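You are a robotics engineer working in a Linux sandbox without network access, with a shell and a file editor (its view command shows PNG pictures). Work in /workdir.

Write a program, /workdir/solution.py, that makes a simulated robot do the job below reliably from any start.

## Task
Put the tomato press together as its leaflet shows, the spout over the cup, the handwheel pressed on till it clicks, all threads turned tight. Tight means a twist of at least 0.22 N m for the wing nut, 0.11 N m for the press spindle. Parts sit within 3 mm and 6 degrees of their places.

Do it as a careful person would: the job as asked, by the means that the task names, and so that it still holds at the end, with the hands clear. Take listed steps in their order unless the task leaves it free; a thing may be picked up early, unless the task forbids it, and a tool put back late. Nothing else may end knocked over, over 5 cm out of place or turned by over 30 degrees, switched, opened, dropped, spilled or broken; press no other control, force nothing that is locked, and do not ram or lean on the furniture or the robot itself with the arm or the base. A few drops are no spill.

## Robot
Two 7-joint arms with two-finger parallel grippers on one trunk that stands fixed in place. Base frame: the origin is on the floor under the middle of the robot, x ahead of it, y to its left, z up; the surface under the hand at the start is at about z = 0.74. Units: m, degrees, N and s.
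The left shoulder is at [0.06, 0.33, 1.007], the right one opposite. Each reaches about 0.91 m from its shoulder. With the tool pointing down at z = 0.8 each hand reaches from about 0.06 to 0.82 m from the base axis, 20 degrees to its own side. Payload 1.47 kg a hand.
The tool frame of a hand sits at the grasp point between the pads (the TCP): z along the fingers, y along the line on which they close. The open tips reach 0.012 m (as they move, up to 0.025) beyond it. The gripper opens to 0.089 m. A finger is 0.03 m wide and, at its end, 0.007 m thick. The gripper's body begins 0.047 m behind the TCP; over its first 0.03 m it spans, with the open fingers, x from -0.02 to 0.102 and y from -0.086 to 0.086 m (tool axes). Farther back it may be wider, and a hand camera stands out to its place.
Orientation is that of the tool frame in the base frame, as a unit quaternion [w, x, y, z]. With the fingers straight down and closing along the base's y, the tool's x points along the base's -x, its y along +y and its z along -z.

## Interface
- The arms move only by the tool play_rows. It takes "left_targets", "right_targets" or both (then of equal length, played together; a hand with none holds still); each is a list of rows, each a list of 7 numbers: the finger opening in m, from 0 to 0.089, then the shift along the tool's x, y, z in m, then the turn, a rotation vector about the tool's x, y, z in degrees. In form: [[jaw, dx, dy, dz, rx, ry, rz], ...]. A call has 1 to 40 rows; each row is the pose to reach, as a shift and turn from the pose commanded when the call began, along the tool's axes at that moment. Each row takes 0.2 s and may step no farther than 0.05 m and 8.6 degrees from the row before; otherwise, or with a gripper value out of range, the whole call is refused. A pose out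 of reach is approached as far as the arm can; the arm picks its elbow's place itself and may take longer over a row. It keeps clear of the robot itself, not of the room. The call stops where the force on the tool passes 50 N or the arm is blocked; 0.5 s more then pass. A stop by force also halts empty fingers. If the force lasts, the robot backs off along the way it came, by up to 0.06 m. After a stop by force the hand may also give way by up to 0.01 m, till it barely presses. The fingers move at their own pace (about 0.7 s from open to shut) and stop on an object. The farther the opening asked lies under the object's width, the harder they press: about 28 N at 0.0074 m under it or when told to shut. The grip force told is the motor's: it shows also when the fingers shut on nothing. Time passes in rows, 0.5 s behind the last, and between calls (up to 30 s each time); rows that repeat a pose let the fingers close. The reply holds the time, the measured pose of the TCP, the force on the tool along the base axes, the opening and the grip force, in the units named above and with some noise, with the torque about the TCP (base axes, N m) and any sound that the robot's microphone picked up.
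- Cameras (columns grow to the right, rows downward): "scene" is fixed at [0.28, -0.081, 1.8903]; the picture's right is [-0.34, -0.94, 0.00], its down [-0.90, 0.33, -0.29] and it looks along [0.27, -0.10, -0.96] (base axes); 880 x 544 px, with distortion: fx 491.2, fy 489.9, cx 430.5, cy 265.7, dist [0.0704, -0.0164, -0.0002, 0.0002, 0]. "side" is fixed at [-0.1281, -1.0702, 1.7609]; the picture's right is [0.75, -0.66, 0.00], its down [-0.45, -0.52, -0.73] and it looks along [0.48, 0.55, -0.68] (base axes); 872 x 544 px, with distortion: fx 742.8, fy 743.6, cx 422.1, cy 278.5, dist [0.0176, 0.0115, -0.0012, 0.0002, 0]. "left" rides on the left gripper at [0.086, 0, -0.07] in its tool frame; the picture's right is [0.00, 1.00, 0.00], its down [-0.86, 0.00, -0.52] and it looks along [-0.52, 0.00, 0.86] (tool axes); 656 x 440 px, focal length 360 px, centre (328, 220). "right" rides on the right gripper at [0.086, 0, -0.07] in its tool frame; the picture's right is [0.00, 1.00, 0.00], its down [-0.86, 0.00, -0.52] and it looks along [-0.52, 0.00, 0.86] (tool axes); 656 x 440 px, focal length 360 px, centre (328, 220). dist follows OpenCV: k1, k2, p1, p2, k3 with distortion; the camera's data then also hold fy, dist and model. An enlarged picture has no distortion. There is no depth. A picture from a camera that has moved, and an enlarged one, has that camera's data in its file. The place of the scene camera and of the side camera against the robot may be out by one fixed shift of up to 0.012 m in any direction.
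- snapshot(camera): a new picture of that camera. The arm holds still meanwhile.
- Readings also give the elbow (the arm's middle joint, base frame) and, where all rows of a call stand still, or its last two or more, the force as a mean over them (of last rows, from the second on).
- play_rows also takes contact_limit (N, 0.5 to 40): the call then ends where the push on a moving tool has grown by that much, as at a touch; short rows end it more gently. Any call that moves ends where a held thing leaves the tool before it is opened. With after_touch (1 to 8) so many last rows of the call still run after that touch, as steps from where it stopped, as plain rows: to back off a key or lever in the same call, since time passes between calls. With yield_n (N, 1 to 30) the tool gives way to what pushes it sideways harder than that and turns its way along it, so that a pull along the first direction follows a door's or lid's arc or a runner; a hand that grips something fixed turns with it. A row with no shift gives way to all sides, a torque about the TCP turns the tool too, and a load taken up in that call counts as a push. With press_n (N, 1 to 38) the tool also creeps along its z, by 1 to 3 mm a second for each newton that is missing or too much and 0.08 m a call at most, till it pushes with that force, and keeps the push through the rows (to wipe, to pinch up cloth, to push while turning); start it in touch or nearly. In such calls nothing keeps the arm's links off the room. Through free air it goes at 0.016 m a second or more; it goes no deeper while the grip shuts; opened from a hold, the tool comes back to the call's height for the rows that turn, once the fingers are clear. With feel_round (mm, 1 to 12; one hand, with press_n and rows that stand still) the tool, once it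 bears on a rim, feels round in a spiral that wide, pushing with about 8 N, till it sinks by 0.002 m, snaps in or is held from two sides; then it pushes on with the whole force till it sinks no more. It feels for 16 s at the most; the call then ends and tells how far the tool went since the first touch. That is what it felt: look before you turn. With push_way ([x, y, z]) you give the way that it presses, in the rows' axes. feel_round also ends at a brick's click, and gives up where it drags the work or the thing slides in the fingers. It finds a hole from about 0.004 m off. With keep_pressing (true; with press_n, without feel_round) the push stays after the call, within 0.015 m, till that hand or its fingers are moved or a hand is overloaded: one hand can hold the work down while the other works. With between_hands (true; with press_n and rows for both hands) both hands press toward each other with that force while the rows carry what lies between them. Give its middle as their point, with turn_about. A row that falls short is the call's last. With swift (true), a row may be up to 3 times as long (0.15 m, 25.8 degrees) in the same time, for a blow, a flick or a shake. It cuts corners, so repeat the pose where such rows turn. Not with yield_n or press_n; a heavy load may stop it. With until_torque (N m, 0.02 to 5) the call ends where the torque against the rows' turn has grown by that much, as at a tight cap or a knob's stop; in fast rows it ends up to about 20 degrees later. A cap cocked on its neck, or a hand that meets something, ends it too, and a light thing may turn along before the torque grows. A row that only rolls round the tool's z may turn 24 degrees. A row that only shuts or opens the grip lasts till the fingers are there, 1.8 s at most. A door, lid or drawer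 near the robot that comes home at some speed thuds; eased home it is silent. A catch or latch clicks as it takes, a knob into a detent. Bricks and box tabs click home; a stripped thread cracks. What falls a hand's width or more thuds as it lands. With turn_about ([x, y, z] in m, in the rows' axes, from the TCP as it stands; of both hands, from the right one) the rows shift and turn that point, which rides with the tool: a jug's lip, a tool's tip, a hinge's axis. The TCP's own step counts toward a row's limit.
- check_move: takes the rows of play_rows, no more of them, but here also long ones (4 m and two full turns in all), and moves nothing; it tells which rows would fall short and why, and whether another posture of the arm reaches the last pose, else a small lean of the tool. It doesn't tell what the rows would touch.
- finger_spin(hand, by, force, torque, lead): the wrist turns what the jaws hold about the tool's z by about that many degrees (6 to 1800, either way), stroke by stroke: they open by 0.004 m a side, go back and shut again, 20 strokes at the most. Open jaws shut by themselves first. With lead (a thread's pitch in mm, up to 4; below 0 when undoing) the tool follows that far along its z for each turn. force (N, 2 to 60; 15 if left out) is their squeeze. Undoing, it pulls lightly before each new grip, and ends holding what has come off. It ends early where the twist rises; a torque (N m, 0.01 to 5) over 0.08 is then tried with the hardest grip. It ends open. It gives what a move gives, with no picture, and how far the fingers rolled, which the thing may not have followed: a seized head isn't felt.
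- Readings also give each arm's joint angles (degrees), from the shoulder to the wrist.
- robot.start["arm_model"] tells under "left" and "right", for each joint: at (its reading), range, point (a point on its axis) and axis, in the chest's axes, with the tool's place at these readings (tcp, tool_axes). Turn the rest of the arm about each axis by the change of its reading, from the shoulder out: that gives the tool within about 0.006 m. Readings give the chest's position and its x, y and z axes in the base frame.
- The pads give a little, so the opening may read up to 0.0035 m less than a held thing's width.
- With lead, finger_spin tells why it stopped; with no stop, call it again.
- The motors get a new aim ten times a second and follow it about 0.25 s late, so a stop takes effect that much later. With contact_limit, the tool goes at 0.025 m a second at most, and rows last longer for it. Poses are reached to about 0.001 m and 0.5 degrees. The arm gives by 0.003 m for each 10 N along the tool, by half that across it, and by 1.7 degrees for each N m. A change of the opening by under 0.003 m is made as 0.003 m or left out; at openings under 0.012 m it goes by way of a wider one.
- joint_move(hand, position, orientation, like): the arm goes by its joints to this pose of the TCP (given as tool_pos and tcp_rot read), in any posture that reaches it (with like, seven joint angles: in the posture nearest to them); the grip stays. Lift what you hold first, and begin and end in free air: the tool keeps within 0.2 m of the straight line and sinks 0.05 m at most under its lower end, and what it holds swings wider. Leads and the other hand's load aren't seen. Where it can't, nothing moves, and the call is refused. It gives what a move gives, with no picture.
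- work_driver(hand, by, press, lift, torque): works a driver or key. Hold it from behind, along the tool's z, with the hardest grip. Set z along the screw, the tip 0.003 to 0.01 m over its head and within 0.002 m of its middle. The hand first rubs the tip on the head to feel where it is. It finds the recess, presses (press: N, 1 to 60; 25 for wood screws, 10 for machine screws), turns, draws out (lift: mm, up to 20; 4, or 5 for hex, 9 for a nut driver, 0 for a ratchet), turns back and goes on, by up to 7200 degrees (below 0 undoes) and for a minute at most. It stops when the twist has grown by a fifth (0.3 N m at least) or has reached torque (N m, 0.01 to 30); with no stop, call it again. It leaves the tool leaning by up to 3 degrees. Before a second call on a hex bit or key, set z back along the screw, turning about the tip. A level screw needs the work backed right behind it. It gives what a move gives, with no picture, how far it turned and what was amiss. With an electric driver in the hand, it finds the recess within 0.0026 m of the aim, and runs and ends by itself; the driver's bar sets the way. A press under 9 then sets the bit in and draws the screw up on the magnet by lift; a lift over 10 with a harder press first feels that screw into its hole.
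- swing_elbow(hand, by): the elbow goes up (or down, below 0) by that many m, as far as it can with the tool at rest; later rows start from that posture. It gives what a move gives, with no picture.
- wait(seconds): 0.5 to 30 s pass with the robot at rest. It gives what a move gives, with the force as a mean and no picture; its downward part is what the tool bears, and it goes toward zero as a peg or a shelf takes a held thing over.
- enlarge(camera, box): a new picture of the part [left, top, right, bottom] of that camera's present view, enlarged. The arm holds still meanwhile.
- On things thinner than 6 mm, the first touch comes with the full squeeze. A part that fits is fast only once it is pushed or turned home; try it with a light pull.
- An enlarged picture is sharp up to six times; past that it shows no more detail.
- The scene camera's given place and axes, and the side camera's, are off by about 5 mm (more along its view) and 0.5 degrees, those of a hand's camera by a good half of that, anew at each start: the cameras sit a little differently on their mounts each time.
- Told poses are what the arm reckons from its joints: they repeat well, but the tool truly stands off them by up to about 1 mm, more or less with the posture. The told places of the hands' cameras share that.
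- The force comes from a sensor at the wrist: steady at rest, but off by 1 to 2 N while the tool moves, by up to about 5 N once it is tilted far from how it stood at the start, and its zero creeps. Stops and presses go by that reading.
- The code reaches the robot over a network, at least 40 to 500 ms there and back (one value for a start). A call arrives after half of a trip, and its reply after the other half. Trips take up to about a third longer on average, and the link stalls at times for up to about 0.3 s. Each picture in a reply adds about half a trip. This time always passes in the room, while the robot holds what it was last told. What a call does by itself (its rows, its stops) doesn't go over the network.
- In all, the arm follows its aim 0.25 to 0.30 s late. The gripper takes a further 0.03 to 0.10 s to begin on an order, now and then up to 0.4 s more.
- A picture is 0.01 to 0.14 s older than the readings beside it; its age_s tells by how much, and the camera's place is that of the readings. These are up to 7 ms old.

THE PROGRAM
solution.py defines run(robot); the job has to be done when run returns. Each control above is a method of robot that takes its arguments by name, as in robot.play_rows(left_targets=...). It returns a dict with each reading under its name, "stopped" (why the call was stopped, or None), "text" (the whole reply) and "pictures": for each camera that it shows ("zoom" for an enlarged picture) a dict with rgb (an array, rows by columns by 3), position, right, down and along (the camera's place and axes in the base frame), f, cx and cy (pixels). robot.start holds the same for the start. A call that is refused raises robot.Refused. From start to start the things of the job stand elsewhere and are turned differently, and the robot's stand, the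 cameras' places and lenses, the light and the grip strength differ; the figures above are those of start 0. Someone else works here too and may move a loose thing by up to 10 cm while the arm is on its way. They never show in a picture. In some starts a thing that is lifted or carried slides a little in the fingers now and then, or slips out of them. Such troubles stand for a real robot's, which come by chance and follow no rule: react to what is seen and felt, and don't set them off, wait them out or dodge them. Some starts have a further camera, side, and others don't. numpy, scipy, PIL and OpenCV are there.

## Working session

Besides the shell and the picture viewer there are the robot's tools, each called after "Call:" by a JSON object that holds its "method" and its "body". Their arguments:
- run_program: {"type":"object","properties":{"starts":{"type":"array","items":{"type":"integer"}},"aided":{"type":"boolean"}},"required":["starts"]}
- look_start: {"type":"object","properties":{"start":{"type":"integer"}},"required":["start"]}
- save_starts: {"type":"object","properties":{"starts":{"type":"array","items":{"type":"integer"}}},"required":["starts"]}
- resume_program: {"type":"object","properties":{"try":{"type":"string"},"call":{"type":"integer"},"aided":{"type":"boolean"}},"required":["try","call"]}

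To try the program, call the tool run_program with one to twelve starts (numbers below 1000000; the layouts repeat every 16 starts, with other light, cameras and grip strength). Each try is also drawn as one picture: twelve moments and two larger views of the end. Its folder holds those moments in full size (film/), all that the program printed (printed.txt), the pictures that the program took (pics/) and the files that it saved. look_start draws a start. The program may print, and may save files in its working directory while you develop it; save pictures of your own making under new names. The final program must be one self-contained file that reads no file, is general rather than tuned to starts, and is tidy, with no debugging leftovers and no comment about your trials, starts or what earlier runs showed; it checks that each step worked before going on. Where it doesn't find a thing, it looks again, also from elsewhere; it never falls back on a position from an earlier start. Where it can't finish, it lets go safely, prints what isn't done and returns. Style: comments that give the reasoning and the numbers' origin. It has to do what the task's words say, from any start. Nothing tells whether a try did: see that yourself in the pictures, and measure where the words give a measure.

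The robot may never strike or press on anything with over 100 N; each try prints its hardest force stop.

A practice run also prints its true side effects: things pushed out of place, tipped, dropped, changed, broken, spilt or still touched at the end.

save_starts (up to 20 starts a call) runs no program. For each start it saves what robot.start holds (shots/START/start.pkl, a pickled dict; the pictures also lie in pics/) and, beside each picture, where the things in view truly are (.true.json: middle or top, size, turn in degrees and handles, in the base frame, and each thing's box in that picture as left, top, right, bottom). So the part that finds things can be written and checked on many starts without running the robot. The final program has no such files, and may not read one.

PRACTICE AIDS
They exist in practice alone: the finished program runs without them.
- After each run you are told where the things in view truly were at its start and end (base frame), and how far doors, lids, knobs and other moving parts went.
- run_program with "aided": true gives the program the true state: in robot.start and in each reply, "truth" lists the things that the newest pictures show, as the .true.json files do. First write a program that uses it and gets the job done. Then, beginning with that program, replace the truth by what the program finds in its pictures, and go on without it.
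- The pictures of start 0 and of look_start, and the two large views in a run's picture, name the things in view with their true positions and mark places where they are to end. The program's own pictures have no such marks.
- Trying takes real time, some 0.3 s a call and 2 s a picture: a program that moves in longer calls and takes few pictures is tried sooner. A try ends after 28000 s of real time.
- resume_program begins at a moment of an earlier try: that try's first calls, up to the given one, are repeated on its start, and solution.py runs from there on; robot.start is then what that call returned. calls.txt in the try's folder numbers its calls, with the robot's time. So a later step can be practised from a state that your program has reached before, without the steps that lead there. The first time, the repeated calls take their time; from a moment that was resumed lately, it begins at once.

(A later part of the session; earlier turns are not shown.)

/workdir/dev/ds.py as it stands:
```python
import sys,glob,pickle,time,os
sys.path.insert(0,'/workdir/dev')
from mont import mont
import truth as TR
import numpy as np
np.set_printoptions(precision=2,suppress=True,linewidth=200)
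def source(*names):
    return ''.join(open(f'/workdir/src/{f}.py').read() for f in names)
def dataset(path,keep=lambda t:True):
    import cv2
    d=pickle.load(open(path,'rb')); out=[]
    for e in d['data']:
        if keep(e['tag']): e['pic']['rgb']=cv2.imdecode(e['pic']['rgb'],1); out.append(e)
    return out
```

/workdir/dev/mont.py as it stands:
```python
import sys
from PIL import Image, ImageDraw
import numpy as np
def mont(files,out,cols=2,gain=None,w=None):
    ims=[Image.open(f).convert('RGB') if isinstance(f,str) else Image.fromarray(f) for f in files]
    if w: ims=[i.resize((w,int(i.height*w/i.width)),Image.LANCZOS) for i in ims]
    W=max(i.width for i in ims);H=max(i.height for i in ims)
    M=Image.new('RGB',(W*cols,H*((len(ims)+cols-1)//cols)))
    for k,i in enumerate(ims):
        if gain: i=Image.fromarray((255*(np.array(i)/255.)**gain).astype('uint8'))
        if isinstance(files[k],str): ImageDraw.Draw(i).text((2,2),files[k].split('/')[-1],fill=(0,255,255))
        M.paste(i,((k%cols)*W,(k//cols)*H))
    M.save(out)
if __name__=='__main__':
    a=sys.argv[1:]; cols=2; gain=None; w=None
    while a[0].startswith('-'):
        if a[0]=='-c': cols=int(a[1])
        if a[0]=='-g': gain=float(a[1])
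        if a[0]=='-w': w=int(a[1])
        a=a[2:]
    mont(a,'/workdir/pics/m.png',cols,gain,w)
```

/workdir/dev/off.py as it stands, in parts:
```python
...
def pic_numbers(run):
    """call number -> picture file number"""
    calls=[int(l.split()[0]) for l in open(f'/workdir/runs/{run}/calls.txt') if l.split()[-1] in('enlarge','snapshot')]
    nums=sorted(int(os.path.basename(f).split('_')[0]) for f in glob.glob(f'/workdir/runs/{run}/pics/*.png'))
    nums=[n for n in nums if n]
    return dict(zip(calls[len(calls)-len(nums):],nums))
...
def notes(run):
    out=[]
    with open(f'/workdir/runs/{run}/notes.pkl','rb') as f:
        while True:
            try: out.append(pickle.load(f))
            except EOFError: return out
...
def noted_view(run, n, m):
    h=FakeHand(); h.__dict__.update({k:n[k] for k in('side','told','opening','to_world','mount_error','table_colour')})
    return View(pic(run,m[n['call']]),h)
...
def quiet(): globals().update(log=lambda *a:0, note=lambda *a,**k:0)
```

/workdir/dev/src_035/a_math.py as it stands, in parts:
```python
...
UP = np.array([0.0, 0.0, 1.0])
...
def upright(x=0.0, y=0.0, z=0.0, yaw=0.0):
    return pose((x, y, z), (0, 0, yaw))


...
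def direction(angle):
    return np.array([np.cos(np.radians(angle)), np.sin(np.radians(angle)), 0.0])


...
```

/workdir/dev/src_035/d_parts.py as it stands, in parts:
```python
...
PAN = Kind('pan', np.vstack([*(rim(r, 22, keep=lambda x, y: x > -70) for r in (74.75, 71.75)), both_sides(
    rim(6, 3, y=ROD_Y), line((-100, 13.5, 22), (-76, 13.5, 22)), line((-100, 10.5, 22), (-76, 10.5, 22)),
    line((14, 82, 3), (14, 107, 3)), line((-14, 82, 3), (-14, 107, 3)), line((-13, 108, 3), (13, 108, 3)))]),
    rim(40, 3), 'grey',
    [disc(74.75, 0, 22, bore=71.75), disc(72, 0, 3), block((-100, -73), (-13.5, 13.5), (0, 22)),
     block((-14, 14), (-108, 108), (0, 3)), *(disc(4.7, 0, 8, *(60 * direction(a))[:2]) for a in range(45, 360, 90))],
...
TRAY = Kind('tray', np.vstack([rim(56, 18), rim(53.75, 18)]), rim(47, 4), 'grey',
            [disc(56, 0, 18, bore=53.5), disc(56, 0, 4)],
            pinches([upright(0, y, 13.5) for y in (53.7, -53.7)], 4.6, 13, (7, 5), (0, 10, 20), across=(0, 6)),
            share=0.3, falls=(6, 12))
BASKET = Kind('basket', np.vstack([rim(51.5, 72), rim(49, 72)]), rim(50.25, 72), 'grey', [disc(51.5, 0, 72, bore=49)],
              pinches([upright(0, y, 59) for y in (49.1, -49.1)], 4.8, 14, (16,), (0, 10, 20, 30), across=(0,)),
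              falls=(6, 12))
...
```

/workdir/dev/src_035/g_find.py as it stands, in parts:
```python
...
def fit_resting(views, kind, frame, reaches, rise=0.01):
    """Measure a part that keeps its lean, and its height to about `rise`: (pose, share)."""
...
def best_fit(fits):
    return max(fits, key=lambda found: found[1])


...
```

View /workdir/pics/m.png

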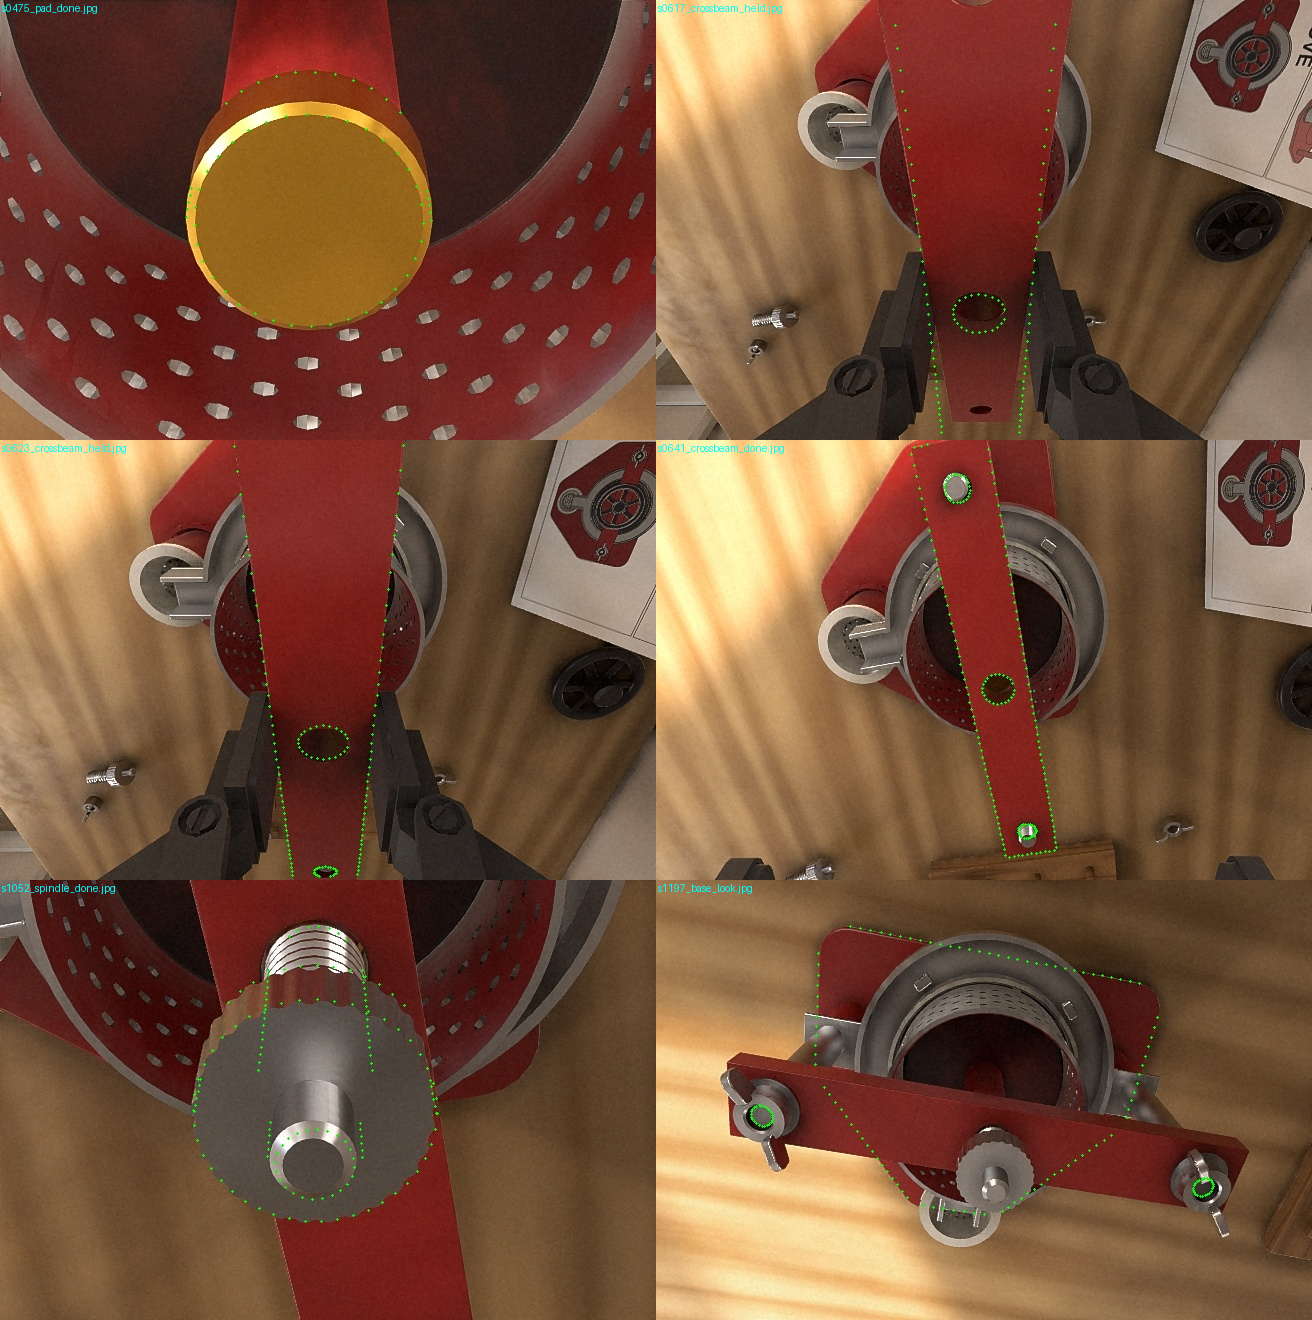

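```bash
cd /workdir; cat dev/off.py dev/t23.py dev/t21.py; cat dev/harness.py
```

```text
"""Offline access to a run's pictures as Views."""
import sys; sys.path.insert(0,'/workdir/dev')
from ds import *
import json, resource
exec(source('a_math','b_arm','c_vision','d_parts','e_plan','f_hand','g_find','h_job'))
RESUME=None; LAST=99
exec(open('/workdir/dev/harness.py').read())
shot=lambda *a:0
class R:
    start=pickle.load(open('/workdir/shots/0/start.pkl','rb')); Refused=RuntimeError
def load_state(run, n): return restore(R, f'/workdir/runs/{run}/state_{n}.pkl')
def pic(run, n):
    f=sorted(glob.glob(f'/workdir/runs/{run}/pics/{n:03d}_*.png'))[0]
    p=json.load(open(f[:-3]+'json')); p['rgb']=cv2.imread(f)[...,::-1].copy(); return p
def view_of(run, n, hand, opening=89.):
    p=pic(run,n)
    ax=np.array([p['right'],p['down'],p['along']]).T
    hand.told=pose(from_metres(p['position']),Rotation.from_matrix(ax).as_matrix())@inv(CAMERA_MOUNT); hand.opening=opening
    return View(p,hand)
def mem(tag): print(tag,'peak MB',resource.getrusage(resource.RUSAGE_SELF).ru_maxrss//1024,'cpu %.0f'%time.process_time(),flush=True)
def pic_numbers(run):
    """call number -> picture file number"""
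    calls=[int(l.split()[0]) for l in open(f'/workdir/runs/{run}/calls.txt') if l.split()[-1] in('enlarge','snapshot')]
    nums=sorted(int(os.path.basename(f).split('_')[0]) for f in glob.glob(f'/workdir/runs/{run}/pics/*.png'))
    nums=[n for n in nums if n]
    return dict(zip(calls[len(calls)-len(nums):],nums))
def survey_views(run, job):
    m=pic_numbers(run); c=sorted(m); quart=[x for x in c if x<95 and (x+1 in m or x-1 in m)]
    return [view_of(run,m[x],job.hands[i>=16]) for i,x in enumerate(quart[:32])]
def notes(run):
    out=[]
    with open(f'/workdir/runs/{run}/notes.pkl','rb') as f:
        while True:
            try: out.append(pickle.load(f))
            except EOFError: return out
class FakeHand: pass
def noted_view(run, n, m):
    h=FakeHand(); h.__dict__.update({k:n[k] for k in('side','told','opening','to_world','mount_error','table_colour')})
    return View(pic(run,m[n['call']]),h)
def held_cases(runs):
    for run in runs:
        m=pic_numbers(run); up=0; v=None
        for n in notes(run):
            if n['tag']=='view': v=n
            if n['tag']=='meddle': up=n['up']
            if n['tag']=='held': yield run,n,up,(lambda v=v,m=m,run=run: noted_view(run,v,m))
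RUNS24=[f'024_start{s}' for s in (49,50,52,53,54,57,58,60,61,63)]
def overlay(view, edges, frames, label='', gamma=0.7):
    im=(255*(view.rgb[...,::-1]/255.)**gamma).astype(np.uint8).copy()
    for frame,col in zip(frames,((0,255,0),(0,0,255),(255,255,0))):
        for x,y in view.project(view.edge_points(edges,frame)[0]): cv2.circle(im,(int(round(x)),int(round(y))),1,col,-1)
    cv2.putText(im,label,(4,16),0,0.55,(255,255,0),1); return im
def grid(ims,cols,w=500):
    ims=[cv2.resize(i,(w,int(w*0.67)),interpolation=cv2.INTER_AREA) for i in ims]; ims+=[0*ims[0]]*(-len(ims)%cols)
    cv2.imwrite('/workdir/pics/m.png',np.vstack([np.hstack(ims[i:i+cols]) for i in range(0,len(ims),cols)]))
def quiet(): globals().update(log=lambda *a:0, note=lambda *a,**k:0)
from off import *; quiet()
ims=[]
for a in sys.argv[1:]:
    run,call=a.split(':'); m=pic_numbers(run); vs=[]
    for n in notes(run):
        if n['tag']=='view': vs.append(n)
        if n['tag']=='inspect' and n['call']==int(call):
            views=[noted_view(run,v,m) for v in vs[-3:]]
            b=Bench.__new__(Bench); part=Part(KINDS[n['kind']],n['pose']); b.parts=[Part(KINDS[k],p) for k,p in n['others']]+[part]
            f,s=b.make_out(views,part)
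            ims+=[overlay(v,part.kind.edges_at(f),[f],f'{a} {s:.2f}') for v in views]
grid(ims,3,420)
from off import *; quiet()
run=sys.argv[1]; names=sys.argv[2].split(',')
last={}
for n in notes(run):
    if n['tag']=='view' and n.get('truth'):
        for th in n['truth']:
            if any(k in th['name'] for k in names):
                s=(th.get('centre'),th.get('tilt'))
                if last.get(th['name'])!=s and int(sys.argv[3])<=n['call']<=int(sys.argv[4]): print(n['call'], th['name'], *s)
                last[th['name']]=s
import resource, pickle, sys, os, time, traceback
np.set_printoptions(precision=2, suppress=True, linewidth=200)
_T0 = time.time(); _N = [0]; _SH = [0]
def log(*a): print(f'[{_N[0]}]', *[round(float(x), 2) if isinstance(x, (float, np.floating)) else x for x in a], flush=True)
def shot(view, kind, frame, tag):
    im = np.ascontiguousarray(view.rgb[..., ::-1]).copy()
    for x, y in view.project(view.edge_points(kind.edges_at(frame), frame)[0]): cv2.circle(im, (int(round(x)), int(round(y))), 1, (0, 255, 0), -1)
    cv2.imwrite(f's{_N[0]:04d}_{kind.name.replace(" ", "")}_{tag}.jpg', im)
def note(tag, **kw):
    with open('notes.pkl', 'ab') as f: pickle.dump(dict(tag=tag, call=_N[0], **kw), f)
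def meddle(job, move, part, tool): return tool
_view_init = View.__init__
def _noted(s, picture, hand):
    _view_init(s, picture, hand)
    if 'robot' in hand.__dict__ and isinstance(hand.robot, Proxy): note('view', side=hand.side, told=hand.told, opening=hand.opening, to_world=hand.to_world, mount_error=hand.mount_error, table_colour=hand.table_colour, truth=hand.robot.last.get('truth'))
View.__init__ = _noted
class Proxy:
    def __init__(s, robot): s._r = robot; s.start = dict(robot.start); s.Refused = robot.Refused
    def __getattr__(s, name):
        f = getattr(s._r, name)
        def call(**kw):
            r = f(**kw); _N[0] += 1; s.last = r
            if r.get('heard'): log('HEARD', r['heard'])
            if r.get('truth'): s.truth = r['truth']
            return r
        return call
KINDS = {k.name: k for k in (BASE, LEAFLET, RACK, *LOOSE_KINDS)}
_I = [0]
def save(job, i, extra=None):
    if isinstance(i, int): _I[0] = i
    m = job.in_hand and (job.hands.index(job.in_hand[0].hand), job.parts.index(job.in_hand[1]), job.in_hand[0].grip.__dict__, job.in_hand[0].start, job.in_hand[0].goal, job.in_hand[0].drag)
    st = dict(call=_N[0], step=i, parts=[(p.kind.name, p.pose, p.mounted) for p in job.parts], held=job.held, gripped=job.gripped, extra=extra, index=_I[0], move=m,
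              hands=[{k: getattr(h, k) for k in ('to_world', 'mount_error', 'table_colour', 'jaws', 'load', 'focal', 'size')} for h in job.hands])
    pickle.dump(st, open(f'state_{i}.pkl', 'wb')); log(f'STATE {i} call {_N[0]} t {job.hands[0].reply["t"]:.0f}/{job.hands[1].reply["t"]:.0f} cpu {time.process_time():.0f} real {time.time() - _T0:.0f} MB {resource.getrusage(resource.RUSAGE_SELF).ru_maxrss // 1024}')
def restore(robot, path):
    st = pickle.load(open(path, 'rb')); _N[0] = st['call']
    robot.start['pictures'] = {s: dict(f=360, rgb=np.zeros((440, 656, 3))) for s in ('left', 'right')}
    job = Job(robot); job.parts = [Part(KINDS[n], p, m) for n, p, m in st['parts']]; job.held = st["held"]; job.gripped = st.get("gripped", job.held)
    for h, d in zip(job.hands, st['hands']): h.__dict__.update(d)
    m = st.get('move'); _I[0] = st.get('index', 0)
    if m: job.in_hand = Move(0, job.hands[m[0]], Grip(**{"skims": False, **m[2]}), *m[3:]), job.parts[m[1]]
    return job, st
real_run = run
def run(robot):
    sys.stdout = open('log.txt', 'w'); robot = Proxy(robot); job = None
    try:
        if not RESUME and 'experiment' not in globals(): real_run(robot)
        else:
            if RESUME: job, st = restore(robot, RESUME)
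            else: job, st = Job(robot), None; job.get_bearings()
            if 'experiment' in globals(): experiment(job, robot, st)
            else:
                if not isinstance(st['step'], int): job.recover()
                for i in range(st.get('index', st['step']), min(LAST + 1, len(STEPS))):
                    save(job, i); job.do(STEPS[i])
                save(job, i + 1)
                if i == 15: job.withdraw()
    except Exception as e:
        log('EXC', traceback.format_exc() if not isinstance(e, Trouble) else e)
        if job: save(job, 'end')
    log('END real', time.time() - _T0, 'cpu', time.process_time())
    sys.stdout.close(); sys.stdout = sys.__stdout__
```

```bash
cd /workdir; cat src/d_parts.py
```

```text
# ---------------------------------------------------------------------------------------------
# The parts, as measured in calibrated pictures of the hand cameras. Each has its origin in the
# middle of its underside, as it stands in the finished press.
# ---------------------------------------------------------------------------------------------
ROD_Y, ROD_TOP, PEDESTAL_TOP, BEAM_TOP, RING_X, WHEEL_TOP = 94.0, 213.7, 80.0, 204.0, -106.0, 28.2


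def rim(radius, z, x=0.0, y=0.0, up=1, out=1, keep=None):
    """Edge samples of a circle between a face that looks `up` and a wall that looks `out`, or is hidden.

    A sample is a point, its tangent, the normals of its two faces and the radius of a round side."""
    angles = np.linspace(0, 2 * np.pi, int(np.clip(3 * radius, 24, 90)), endpoint=False)
    radial = np.stack([np.cos(angles), np.sin(angles), 0 * angles], 1)
    face = 0 * radial + up * UP
    edges = np.hstack([radial * radius + (x, y, z), np.cross(UP, radial), face, radial if out else face, 0 * radial[:, :1]])
    return edges if keep is None else edges[keep(edges[:, 0], edges[:, 1])]


def line(start, end, step=2.5, faces=(0,) * 6):
    """Edge samples of a straight edge; without the normals of its faces it shows from all sides."""
    start, end = np.array(start, float), np.array(end, float)
    return np.array([[*point, *unit(end - start), *faces, 0]
                     for point in np.linspace(start, end, max(3, int(norm(end - start) / step)))])


def barrel(low, high, radii, step=2.5):
    """Edge samples of both outlines of a cylinder about the z axis, or with two radii of a slender cone."""
    edges = line(low * UP, high * UP, step)
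    edges[:, 12] = np.linspace(*np.broadcast_to(radii, 2), len(edges))
    return np.vstack([edges, edges * ([1] * 12 + [-1])])


def wings(*corners):
    """Edge samples of a wing nut's two wings, 3.6 mm thick, from the corners (x, z) of one of them."""
    sides = [line((a[0], 1.8, a[1]), (b[0], 1.8, b[1]), 1.5, (0, 1, 0, b[1] - a[1], 0, a[0] - b[0]))
             for a, b in zip(corners, corners[1:])]
    return both_sides(*sides, *(moved(side, upright(yaw=180)) for side in sides))


def both_sides(*edges):
    """The edges and their mirror images across y = 0."""
    edges = np.vstack(edges)
    return np.vstack([edges, edges * ([1, -1, 1] * 4 + [1])])


def moved(edges, frame):
    vectors = [edges[:, k:k + 3] @ frame[:3, :3].T for k in (3, 6, 9)]
    return np.hstack([apply(frame, edges[:, :3]), *vectors, edges[:, 12:]])


def disc(radius, low, high, x=0.0, y=0.0, bore=-1e3):
    """A solid is its pose, its half sizes, the radius that widens its footprint and that of its bore."""
    return upright(x, y, (low + high) / 2), (0, 0, (high - low) / 2), radius, bore


def block(xs, ys, zs, frame=np.eye(4)):
    corners = np.array([xs, ys, zs], float)
    return frame @ pose(corners.mean(1)), abs(corners[:, 1] - corners[:, 0]) / 2, 0.0, -1e3


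@dataclass
class Grip:
    tool: np.ndarray     # the tool's pose in the part's frame
    width: float         # what the jaws read when they hold
    gap: float           # their opening on the way in
    cost: float
    final: bool          # good enough to mount the part with, not just to move it over the table
    skims: bool          # the finger tips have to touch the top that it lies on

    def balls(self):
        return placed_balls(self.tool, gripper_balls(self.gap, tip_length(self.width)))


def pinches(places, width, gap, depths, tilts=range(0, 51, 10), final_tilt=50, cost=0.0, across=(0, 6, 11)):
    """Grips that close along y at each of `places`.

    Tilting about the closing axis leaves the pads flat on the part and adds reach. The place is met
    by a point `depth` behind the tips; for low parts it lies `across` toward the corner that dips."""
    return [Grip(place @ tool_turn(0, tilt) @ pose((np.sign(tilt) * aside, 0, depth - tip_length(width))), width, gap,
                 cost + abs(tilt) / 50 + abs(aside) / 20 + rank / 2, abs(tilt) <= final_tilt, not depth)
            for place, tilt, (rank, depth), aside in itertools.product(places, tilts, enumerate(depths), across)
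            if tilt or not aside]


def waist(z, width, turn=(0, 0, 0)):
    """A line along y through the part, at this height and turned like this, that the jaws can close along."""
    return pose(z * UP, turn), width


def outline_of(solids):
    """Points on the solids, as balls, close enough together for the margins kept while carrying."""
    points = []
    for frame, (x, y, z), radius, _ in solids:
        if radius:
            ring = [radius * direction(a) for a in np.linspace(0, 360, int(radius / 2) + 6, endpoint=False)]
        else:
            ring = [(a, b, 0) for a in np.linspace(-x, x, int(x / 7) + 2) for b in np.linspace(-y, y, int(y / 7) + 2)]
        points += [apply(frame, ring + height * UP) for height in np.linspace(-z, z, int(z / 12) + 2)]
    return np.pad(np.vstack(points), ((0, 0), (0, 1)))


@dataclass(eq=False)
class Kind:
    name: str
    edges: np.ndarray
    face: np.ndarray                 # samples on faces that look up, to check the colour
    paint: str
    solids: list
    grips: list = field(default_factory=list)
    waists: tuple = ()               # for more grips, when it has fallen over or lies in a tight spot
    repeat: int = 0                  # it looks the same after this turn about its axis; 0 for a round part
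    score: float = 0.5               # least correlation to count as found; look-alikes stay below
    share: float = 0.4               # the same for a close fit; small, plain shapes reach 0.45 on other things
    count: int = 1
    shelf: float = 0.0               # the height at which it is laid out
    rests: tuple = (0,)              # leans at which it may be set down, to stay or to tip back; the usual one first
    falls: tuple = ()                # other leans that it may fall into, propped on an edge
    sides: tuple = ()                # more edges, which tell little while the part stands upright

    def __post_init__(self):
        self.all_edges, self.outline = np.vstack([self.edges, *self.sides]), outline_of(self.solids)
        self.middle = (self.all_edges[:, 2].min() + self.all_edges[:, 2].max()) / 2 * UP
        self.radius = norm(self.all_edges[:, :3] - self.middle).max()
        self.usual = self.lying(self.rests[0], self.shelf)

    def edges_at(self, frame):
        return self.all_edges if lean_of(frame) > 20 else self.edges

    def foot(self, frame):
        """The middle of its lowest points."""
        points = apply(frame, self.outline[:, :3])
        return points[points[:, 2] < points[:, 2].min() + 0.3].mean(0)

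    def lying(self, lean, height=0.0, spin=90):
        """Its pose when it leans by this much on a top of that height, with its middle over the origin."""
        if not lean:
            return upright(z=height)
        frame = pose(turn=(0, lean, 0)) @ upright(yaw=spin if self.repeat else 0) @ pose(-self.middle)
        return raised(frame, height - self.foot(frame)[2])

    def lies(self, heights):
        """All the ways it may lie on tops of these heights. A nut on its side may have a wing on the table."""
        return [self.lying(lean, height, spin) for lean in (*self.rests, *self.falls) for height in heights
                for spin in ((90, 68, 112) if self.repeat and lean == 90 else (90,))]


BASE = Kind('base', np.vstack([
    rim(47.95, PEDESTAL_TOP), rim(30.45, 16, RING_X), rim(26.3, 16, RING_X),
    both_sides(rim(4.25, ROD_TOP, y=ROD_Y), rim(9.85, PEDESTAL_TOP, y=ROD_Y), *(
        line((*a, 9), (*b, 9), step=6) for a, b in (((55.5, 0), (55.5, 98)), ((36, 118), (-38, 118)),
                                                    ((-54, 111), (-135, 40)), ((-140.5, 26), (-140.5, 0)))))]),
    rim(30, PEDESTAL_TOP), 'red',
    [block((-50, 56), (-118, 118), (0, 10)), block((-95, 0), (-100, 100), (0, 10)), disc(45, 0, 16, -98),
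     disc(48, 0, PEDESTAL_TOP), *(disc(r, 0, top, y=y) for r, top in ((10, 80), (5.2, ROD_TOP)) for y in (ROD_Y, -ROD_Y))],
    repeat=360, score=0.25)
# What still shows of it with parts on it: the outline of its plate and the ends of the rods.
FOOT = Kind('base', BASE.edges[(BASE.edges[:, 2] < 10) | (BASE.edges[:, 2] > 200)], BASE.face, 'red', BASE.solids, repeat=360)
# The leaflet is an A3 sheet on a stand that leans back by 30 degrees; its origin is on its lower edge.
LEAFLET = Kind('leaflet', both_sides(line((0, 0, 4.5), (0, 208, 4.5), step=8), line((2, 210, 8), (60, 210, 108), step=4)),
               line((10, -180, 22), (10, 180, 22), step=10), 'grey',
               [block((0, 140), (-214, 214), (-100, 325), pose(4.5 * UP, (0, 30, 0))), block((0, 230), (-214, 214), (0, 5))],
               repeat=360, score=0.6)
RACK = Kind('rack', np.vstack([
    both_sides(line((-97, 49.7, 21.5), (97, 49.7, 21.5), step=6), line((99.3, 0, 21.5), (99.3, 48, 21.5), step=6),
               line((-99.3, 0, 21.5), (-99.3, 48, 21.5), step=6), rim(12.5, 33.3, -54.5, 27)),
    rim(8.4, 21.5, 70, -25), rim(5.5, 21.5, 12, -25), rim(9, 125.5, 15.5, 28), rim(9, 125.5, 72.5, 28)]),
    rim(9, 33.3, -54.5, 27), 'grey',
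    [block((-100, 100), (-50, 50), (0, 21.5)), *(block((-74, -35), (y - 4, y + 4), (0, 30.8)) for y in (27, -27)),
     *(disc(4.5, 27, 48, x, 28) for x in (15.5, 72.5))],
    repeat=360, score=0.35)

# A part that has fallen over is taken with the hand tilted one way and stood up with it tilted the other way.
RIGHTING = (-40, -50, -60)
ENDWISE = (90, 0, 0)
CUP = Kind('cup', np.vstack([rim(28, 60), rim(26.25, 60, out=0)]), rim(27.1, 60), 'grey',
           [disc(28, 40, 60, bore=26), disc(27, 20, 40, bore=25), disc(25.5, 0, 20)],
           pinches([upright(z=48)], 56, 72, (14, 8))
           + pinches([upright(z=38)], 54, 70, (16,), RIGHTING, 60, across=(0,)),
           (waist(30, 53), waist(30, 60, ENDWISE)), rests=(0, 87, 180), falls=(10, 75, 100),
           sides=(rim(24.9, 0, up=-1), barrel(3, 57, (25.05, 27.85), 2)))
SIEVE = Kind('sieve', np.vstack([rim(29, 21), rim(22, 21)]), rim(25.5, 21), 'grey', [disc(29, 16, 21), disc(24, 0, 16)],
             pinches([upright(z=18.5)], 58, 72, (9, 6)), falls=(12, 25))
PAN = Kind('pan', np.vstack([*(rim(r, 22, keep=lambda x, y: x > -70) for r in (74.75, 71.75)), both_sides(
    rim(6, 3, y=ROD_Y), line((-100, 13.5, 22), (-76, 13.5, 22)), line((-100, 10.5, 22), (-76, 10.5, 22)),
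    line((14, 82, 3), (14, 107, 3)), line((-14, 82, 3), (-14, 107, 3)), line((-13, 108, 3), (13, 108, 3)))]),
    rim(40, 3), 'grey',
    [disc(74.75, 0, 22, bore=71.75), disc(72, 0, 3), block((-100, -73), (-13.5, 13.5), (0, 22)),
     block((-14, 14), (-108, 108), (0, 3)), *(disc(4.7, 0, 8, *(60 * direction(a))[:2]) for a in range(45, 360, 90))],
    pinches([upright(-91, 0, 12, yaw) for yaw in (0, 180)], 27, 38, (9.5, 7), (0, 10), across=(0,))
    + pinches([upright(yaw=a) @ upright(0, y, 13) for a in range(0, 360, 15) for y in (72.5, -72.5)], 4.5, 13, (8,),
              (0, 10), -1, 1.0, (0,)),
    repeat=360, score=0.42, share=0.35)
TRAY = Kind('tray', np.vstack([rim(56, 18), rim(53.75, 18)]), rim(47, 4), 'grey',
            [disc(56, 0, 18, bore=53.5), disc(56, 0, 4)],
            pinches([upright(0, y, 13.5) for y in (53.7, -53.7)], 4.6, 13, (7, 5), (0, 10, 20), across=(0, 6)),
            share=0.3, falls=(6, 12))
BASKET = Kind('basket', np.vstack([rim(51.5, 72), rim(49, 72)]), rim(50.25, 72), 'grey', [disc(51.5, 0, 72, bore=49)],
              pinches([upright(0, y, 59) for y in (49.1, -49.1)], 4.8, 14, (16,), (0, 10, 20, 30), across=(0,)),
              falls=(6, 12))
PLATE = Kind('plate', np.vstack([rim(11, 83), rim(6.5, 83, out=0), rim(47, 4.5)[::2]]), rim(35, 6), 'red',
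             [disc(47, 0, 6), disc(11, 0, 83)], pinches([upright(z=76)], 22, 36, (14, 7)), (waist(58, 22),),
             rests=(0, 17, 32, 115), falls=(9, 105), sides=(rim(47, 0.5, up=-1, out=0)[::2], barrel(35, 80, 11, 4)))
PAD = Kind('pad', np.vstack([rim(12, 17.5, out=0), rim(13, 7, up=-1), barrel(8, 16, 13, 1.5)]), rim(5, 15), 'yellow',
           [disc(13, 7, 17.5), disc(4, 0, 7)], pinches([upright(z=12)], 26, 38, (7, 5), range(-60, 61, 10), 60)
           + pinches([upright(z=12)], 26, 38, (7, 5), (-60, -50, 50, 60), 60, across=(-5, -10)),
           (waist(11, 26), waist(8.75, 17.5, ENDWISE)), score=0.4, share=0.5, rests=(0, 38, 90, 180),
           falls=(20, 65, 110, 160), sides=(rim(13, 16.5), rim(4, 0, up=-1, out=0), rim(5, 1, up=-1, out=0)))
TUBE = Kind('tube', np.vstack([rim(9, 104), rim(6.5, 104, out=0)]), rim(7.7, 104), 'grey', [disc(9, 0, 104)],
            pinches([upright(z=94)], 18, 30, (14,), across=(0,))
            + pinches([upright(z=z) for z in (80, 55)], 18, 28, (8, 5), RIGHTING, 60, across=(-9.5,)),
            (waist(52, 18), waist(85, 18)), score=0.62, share=0.5, count=2, shelf=21.5, rests=(0, 90),
            falls=(13, 26, 68, 75, 82), sides=(rim(9, 0, up=-1), rim(6.5, 0, up=-1, out=0), barrel(3, 101, 9, 4)))
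BEAM = Kind('crossbeam', both_sides(
    line((16, 0, 16), (16, 110, 16), step=4), line((-16, 0, 16), (-16, 110, 16), step=4),
    line((-14, 112, 16), (14, 112, 16)), rim(5.45, 16, y=ROD_Y), rim(8.25, 16, keep=lambda x, y: y > 0)),
    line((0, 20, 16), (0, 80, 16)), 'red', [block((-16, 16), (-112, 112), (0, 16))],
    pinches([upright(z=9, yaw=90)], 32, 44, (7, 5), range(0, 41, 10)),
    repeat=180, score=0.48)
# Grips near the beam's ends cannot lift its 0.39 kg but will do to slide it. They may also lean across it for reach.
BEAM_DRAGS = [grip for y, roll in itertools.product((95, -95, 75, -75), range(-15, 16, 5))
              for grip in pinches([upright(0, y, 9 + abs(roll) / 2.6, 90) @ pose(turn=(roll, 0, 0))], 32, 42, (6, 4.5),
                                  range(0, 51, 10), cost=(roll / 8) ** 2 + (95 - abs(y)) / 40)]
# Off its bar in the rack, a washer can only be pinched with the very tips.
WASHER = Kind('washer', np.vstack([rim(12.5, 2.5), rim(5.5, 2.5)]), rim(9, 2.5), 'grey', [disc(12.5, 0, 2.5)],
              pinches([upright(z=1.25)], 25, 36, (6.5, 4.5), (0, 10, 20, 30))
              + pinches([upright(x, 0, 1.5) for x in (0, 7, -7)], 25, 31, (0,), (0,), cost=2.0)
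              + pinches([upright(z=2.1)], 25, 31, (0,), (12, 24), cost=3.0, across=(12,)),
              share=0.5, count=2, shelf=30.8, falls=(25,))
NUT = Kind('wing nut', np.vstack([*(rim(r, 11.7, keep=lambda x, y: abs(y) > 2.4) for r in (10, 6.25)), both_sides(
    *(line((12 * s, 1.8, 21), (19 * s, 1.8, 21), 1.2, (0, 0, 1) * 2) for s in (1, -1)))]), rim(8.1, 11.7), 'grey',
    [disc(10, 0, 11.7), block((-15, 15), (-2, 2), (6, 10)), block((-21, 21), (-2, 2), (10, 22))],
    pinches([upright(z=8)], 20, 32, (6, 4), (0, 10, 20, 30)),
    (*(waist(8, 20, (0, 0, yaw)) for yaw in (0, 20, -20, 32, -32)), waist(14, 41.5, (0, 0, 90)), waist(11, 21.5, ENDWISE)),
    repeat=180, score=0.45, share=0.5, count=2, rests=(0, 20, 35, 90), falls=(128,),
    sides=(rim(9.9, 0, up=-1), barrel(0.5, 11, 9.9, 1.5), wings((10, 3.7), (20.8, 10.2), (20.8, 18)),
           wings((15.5, 21.5), (7.5, 17.7), (7.5, 12))))
SPINDLE = Kind('spindle', np.vstack([
    rim(15, 56), rim(15, 44, up=-1), rim(4.5, 69), rim(6.5, 0, up=-1), barrel(45, 55, 15, 1.5), barrel(58, 67, 5.5, 1.5),
    barrel(2, 42, 7.5)]), line((0, 0, 5), (0, 0, 60)), 'grey', [disc(7.2, 0, 44), disc(15, 44, 56), disc(5.5, 56, 69)],
    pinches([upright(z=50)], 30, 44, (9, 6), range(-50, 51, 10)),
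    (waist(50, 30), waist(22, 15), waist(34.5, 69, ENDWISE)), score=0.31, rests=(80,), falls=(50, 65, 100, 120))
WHEEL = Kind('handwheel', np.vstack([*(rim(39.5, 5.5) + np.eye(13)[12] * side for side in (5.5, -5.5)),
                                     rim(13.5, 25), rim(10.5, WHEEL_TOP, out=0)]), rim(39.5, 11), 'grey',
             [disc(45, 0, 11, bore=34), disc(40, 0, 8), disc(13.5, 0, WHEEL_TOP)], pinches([upright(z=19)], 27, 39, (8, 6)),
             falls=(9, 17))
# The more telling shapes come first, so that what they cover is not taken for one of the later ones.
LOOSE_KINDS = (PAN, TRAY, BASKET, WHEEL, PLATE, BEAM, CUP, SIEVE, TUBE, WASHER, PAD, SPINDLE, NUT)


@dataclass(eq=False)
class Part:
    kind: Kind
    pose: np.ndarray
    mounted: bool = False

    @property
    def middle(self):
        return apply(self.pose, self.kind.middle)
```

```bash
cd /workdir/dev; cat > t29.py <<'E'
from off import *; quiet()
run=sys.argv[1]; m=pic_numbers(run)
vs=[n for n in notes(run) if n['tag']=='view']
def meas(calls, kind, place):
    views=[noted_view(run,v,m) for v in vs if v['call'] in calls]
    f,s=best_fit(fit_resting(views,kind,upright(*(np.array(place)+d)),(2,1.5,1,0.7,0.4),0.01) for d in [0*UP]+[3*direction(a) for a in range(0,360,60)])
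    return f[:3,3].round(1), round(s,2), len(views)
print([v['call'] for v in vs if v['call']>int(sys.argv[2])])
for a in sys.argv[3:]:
    calls=[int(x) for x in a.split(',')]
    print(calls,'basket',*meas(calls,BASKET,(0,0,88)),'pan',*meas(calls,PAN,(0,0,80)),'tray',*meas(calls,TRAY,(0,0,84)))
E
python3 t29.py 035_start116 340
```

```text
[348, 352, 356, 359, 362, 366, 376, 379, 388, 392, 396, 399, 402, 406, 417, 420, 430, 434, 438, 441, 444, 448, 459, 462, 471, 475, 479, 482, 485, 489, 500, 504, 515, 519, 523, 526, 529, 533, 544, 547, 558, 562, 566, 569, 572, 576, 590, 593, 596, 601, 613, 617, 623, 637, 641, 645, 648, 651, 655, 666, 670, 679, 683, 687, 690, 693, 697, 708, 711, 720, 724, 728, 731, 734, 738, 747, 751, 763, 767, 771, 775, 871, 874, 877, 883, 892, 896, 907, 911, 915, 919, 1003, 1006, 1009, 1013, 1024, 1028, 1040, 1044, 1048, 1052, 1124, 1127, 1130, 1134, 1145, 1149, 1155, 1181, 1191, 1194, 1197, 1201, 1204, 1207, 1211, 1222, 1225, 1236, 1240]
```

```bash
cd /workdir/dev; python3 t29.py 035_start116 2000 348,352 388,392 430,434 637,641 1191,1194,1197 1236,1240
```

```text
[]
[348, 352] basket [-1.  -3.2 88. ] 0.21 2 pan [ 1.2  0.8 80. ] 0.83 2 tray [ 2.   1.8 84. ] 0.89 2
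[388, 392] basket [ 0.7  0.4 88. ] 0.77 2 pan [ 1.1  0.7 80. ] 0.46 2 tray [ 1.4  1.2 84. ] 0.42 2
[430, 434] basket [ 0.2  0.6 88. ] 0.91 2 pan [ 1.  1. 80.] 0.57 2 tray [ 1.6 -2.8 84. ] 0.45 2
[637, 641] basket [-4.   1.2 88. ] 0.66 2 pan [-0.8  0.8 80. ] 0.42 2 tray [-2.9  1.  84. ] 0.39 2
[1191, 1194, 1197] basket [-4.   0.9 88. ] 0.55 3 pan [-1.   0.7 80. ] 0.34 3 tray [-3.1  0.8 84. ] 0.39 3
[1236, 1240] basket [-3.3  0.3 88. ] 0.37 2 pan [-1.1  0.8 80. ] 0.41 2 tray [-3.   0.5 84. ] 0.32 2
```

```bash
cd /workdir/dev; python3 t29.py 035_start116 2000 471,475 500 504 515,519 547 558,562 566,569,572 576 590,593,596 601 613 617 623; cd ../runs/035_start116; python3 ../../dev/mont.py s0572_crossbeam_look.jpg s0576_crossbeam_low.jpg s0596_crossbeam_look.jpg s0601_crossbeam_low.jpg s0613_crossbeam_held.jpg s0547_tube_held.jpg; awk '/STATE 9 /{f=1} /STATE 10 /{f=0} f' log.txt | grep -E 'travel|start ' | cut -c1-200
```

```text
[]
[471, 475] basket [-0.   0.7 88. ] 0.97 2 pan [ 2.4 -0.2 80. ] 0.48 2 tray [-1.7  2.8 84. ] 0.54 2
[500] basket [ 0.  0. 88.] 0.0 1 pan [ 0.  0. 80.] 0.0 1 tray [ 0.  0. 84.] 0.0 1
[504] basket [ 0.2  0.2 88. ] 0.94 1 pan [ 0.5  0.3 80. ] 0.53 1 tray [ 0.8  3.3 84. ] 0.33 1
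[515, 519] basket [ 0.  0. 88.] 0.0 2 pan [ 0.9  1.1 80. ] 0.6 2 tray [ 3.  -0.2 84. ] 0.51 2
[547] basket [ 0.5 -0.1 88. ] 0.92 1 pan [ 0.3  0.7 80. ] 0.71 1 tray [-1.4  4.1 84. ] 0.5 1
[558, 562] basket [ 0.  0. 88.] 0.0 2 pan [ 0.7  0.6 80. ] 0.65 2 tray [ 1.1  1.  84. ] 0.57 2
[566, 569, 572] basket [ 0.6  0.4 88. ] 0.85 3 pan [ 1.3  0.8 80. ] 0.67 3 tray [ 1.6  1.1 84. ] 0.63 3
[576] basket [ 0.  0. 88.] 0.0 1 pan [ 0.  0. 80.] 0.0 1 tray [ 0.  0. 84.] 0.0 1
[590, 593, 596] basket [ 0.1  0.5 88. ] 0.86 3 pan [ 1.3  1.  80. ] 0.65 3 tray [ 1.6  1.1 84. ] 0.62 3
[601] basket [ 0.  0. 88.] 0.0 1 pan [ 0.  0. 80.] 0.0 1 tray [ 0.  0. 84.] 0.0 1
[613] basket [ 0.  0. 88.] 0.0 1 pan [ 0.  0. 80.] 0.0 1 tray [ 0.  0. 84.] 0.0 1
[617] basket [-4.1  1.4 88. ] 0.52 1 pan [-1.   1.9 80. ] 0.41 1 tray [-1.1  2.5 84. ] 0.27 1
[623] basket [-4.1  1.5 88. ] 0.59 1 pan [-1.1  1.7 80. ] 0.45 1 tray [-2.9  0.7 84. ] 0.3 1
[564]   travel right [109. -34. 215.] lack 0 miss [-0.4  0.5 -0.4] slack 22 elbow 437/435 armroom 208 q [ 7 45 -3 54  2 81 97]
[567]   travel right [121.  -4. 217.] lack 0 miss [-0.  -0.1  0.6] slack 29 elbow 443/444 armroom 203 q [ 1 44 13 57 -9 75  4]
[570]   travel right [102.  21. 215.] lack 0 miss [ 0.1 -0.1 -0.6] slack 22 elbow 427/435 armroom 210 q [ -4  48  30  52 -22  84 -89]
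[574]   travel right [ 93. -96.  65.] lack 0 miss [-1.2  0.3 -0.1] slack 56 elbow 409/418 armroom 65 q [-21  52  28  71 -12  64 -74]
[588]   travel right [  87. -151.  215.] lack 0 miss [-0.3 -0.2  0.4] slack 43 elbow 467/465 armroom 207 q [-3 38 -4 66  3 76 96]
[591]   travel right [ 121. -124.  215.] lack 0 miss [ 0.5 -0.4 -0.5] slack 12 elbow 412/415 armroom 207 q [-7 51 11 44 -9 86  3]
[594]   travel right [ 89. -95. 215.] lack 0 miss [-0.1  0.5 -0.4] slack 43 elbow 457/465 armroom 202 q [-18  41  30  65 -20  79 -88]
[599]   travel right [  93. -112.   62.] lack 0 miss [-0.2  0.4 -0.5] slack 70 elbow 431/431 armroom 50 q [-1 46 -1 77  1 57 85]
[613]      start 0 share 0.85 slide 0.9 x [-0.1  0.2  0.   0.9  0.  -0.1]
[613]      start 4 share 0.84 slide 1.6 x [-0.   0.1 -0.1 -2.4  0.  -0.1]
[613]      start 8 share 0.78 slide 2.6 x [-0.1  0.  -0.2 -5.4  0.  -0.1]
[613]      start 12 share 0.16 slide 10.9 x [-0.  -0.  -0.  -1.1 -0.   0.3]
[613]      start 16 share 0.24 slide 15.4 x [-0.   0.  -0.  -0.6  0.  -0.6]
[613]      start 20 share 0.22 slide 19.7 x [-0.  -0.  -0.  -0.3 -0.   0.1]
[615]   travel right [ -0.  -0. 265.] lack 0 miss [ 0.1 -1.3  0.9] slack 99 elbow 526/529 armroom 263 q [-13  20  28  87 -10  76 -74]
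[617]      start 0 share 0.43 slide 1.0 x [0.  0.  0.  1.  0.  0.7]
[617]      start 4 share 0.45 slide 4.5 x [-0.   0.1  0.   0.5  0.   7.5]
[617]      start 8 share 0.28 slide 8.7 x [-0.  -0.1  0.   0.7 -0.   4.8]
[617]      start 12 share 0.32 slide 12.6 x [0.  0.  0.  0.6 0.  1. ]
[617]      start 16 share 0.27 slide 15.8 x [ 0.   0.  -0.  -0.2  0.   0.2]
[617]      start 20 share 0.31 slide 19.3 x [-0.  -0.1 -0.  -0.7 -0.   1.6]
[623]      start 0 share 0.46 slide 3.4 x [0.2 0.1 0.1 3.4 0.  3.1]
[623]      start 4 share 0.87 slide 5.4 x [-0.   0.   0.1  1.4  0.   5.3]
[623]      start 8 share 0.79 slide 6.9 x [-0.  -0.  -0.  -1.1  0.   5.8]
[623]      start 12 share 0.50 slide 12.0 x [-0.  -0.1  0.   0.  -0.   1.1]
[623]      start 16 share 0.34 slide 14.7 x [-0.  -0.  -0.1 -1.3  0.   1.3]
[623]      start 20 share 0.34 slide 19.6 x [-0.   0.  -0.  -0.4  0.  -1.6]
[635]   travel right [ 12. -21. 394.] lack 0 miss [-0.3 -0.4  0.8] slack 24 elbow 508/507 armroom 333 q [ 5 26  4 55 -2 99 68]
[639]   travel right [  4.  24. 394.] lack 0 miss [0.  0.4 0.1] slack 24 elbow 504/507 armroom 339 q [ -2  28  23  53 -11 101 -62]
```

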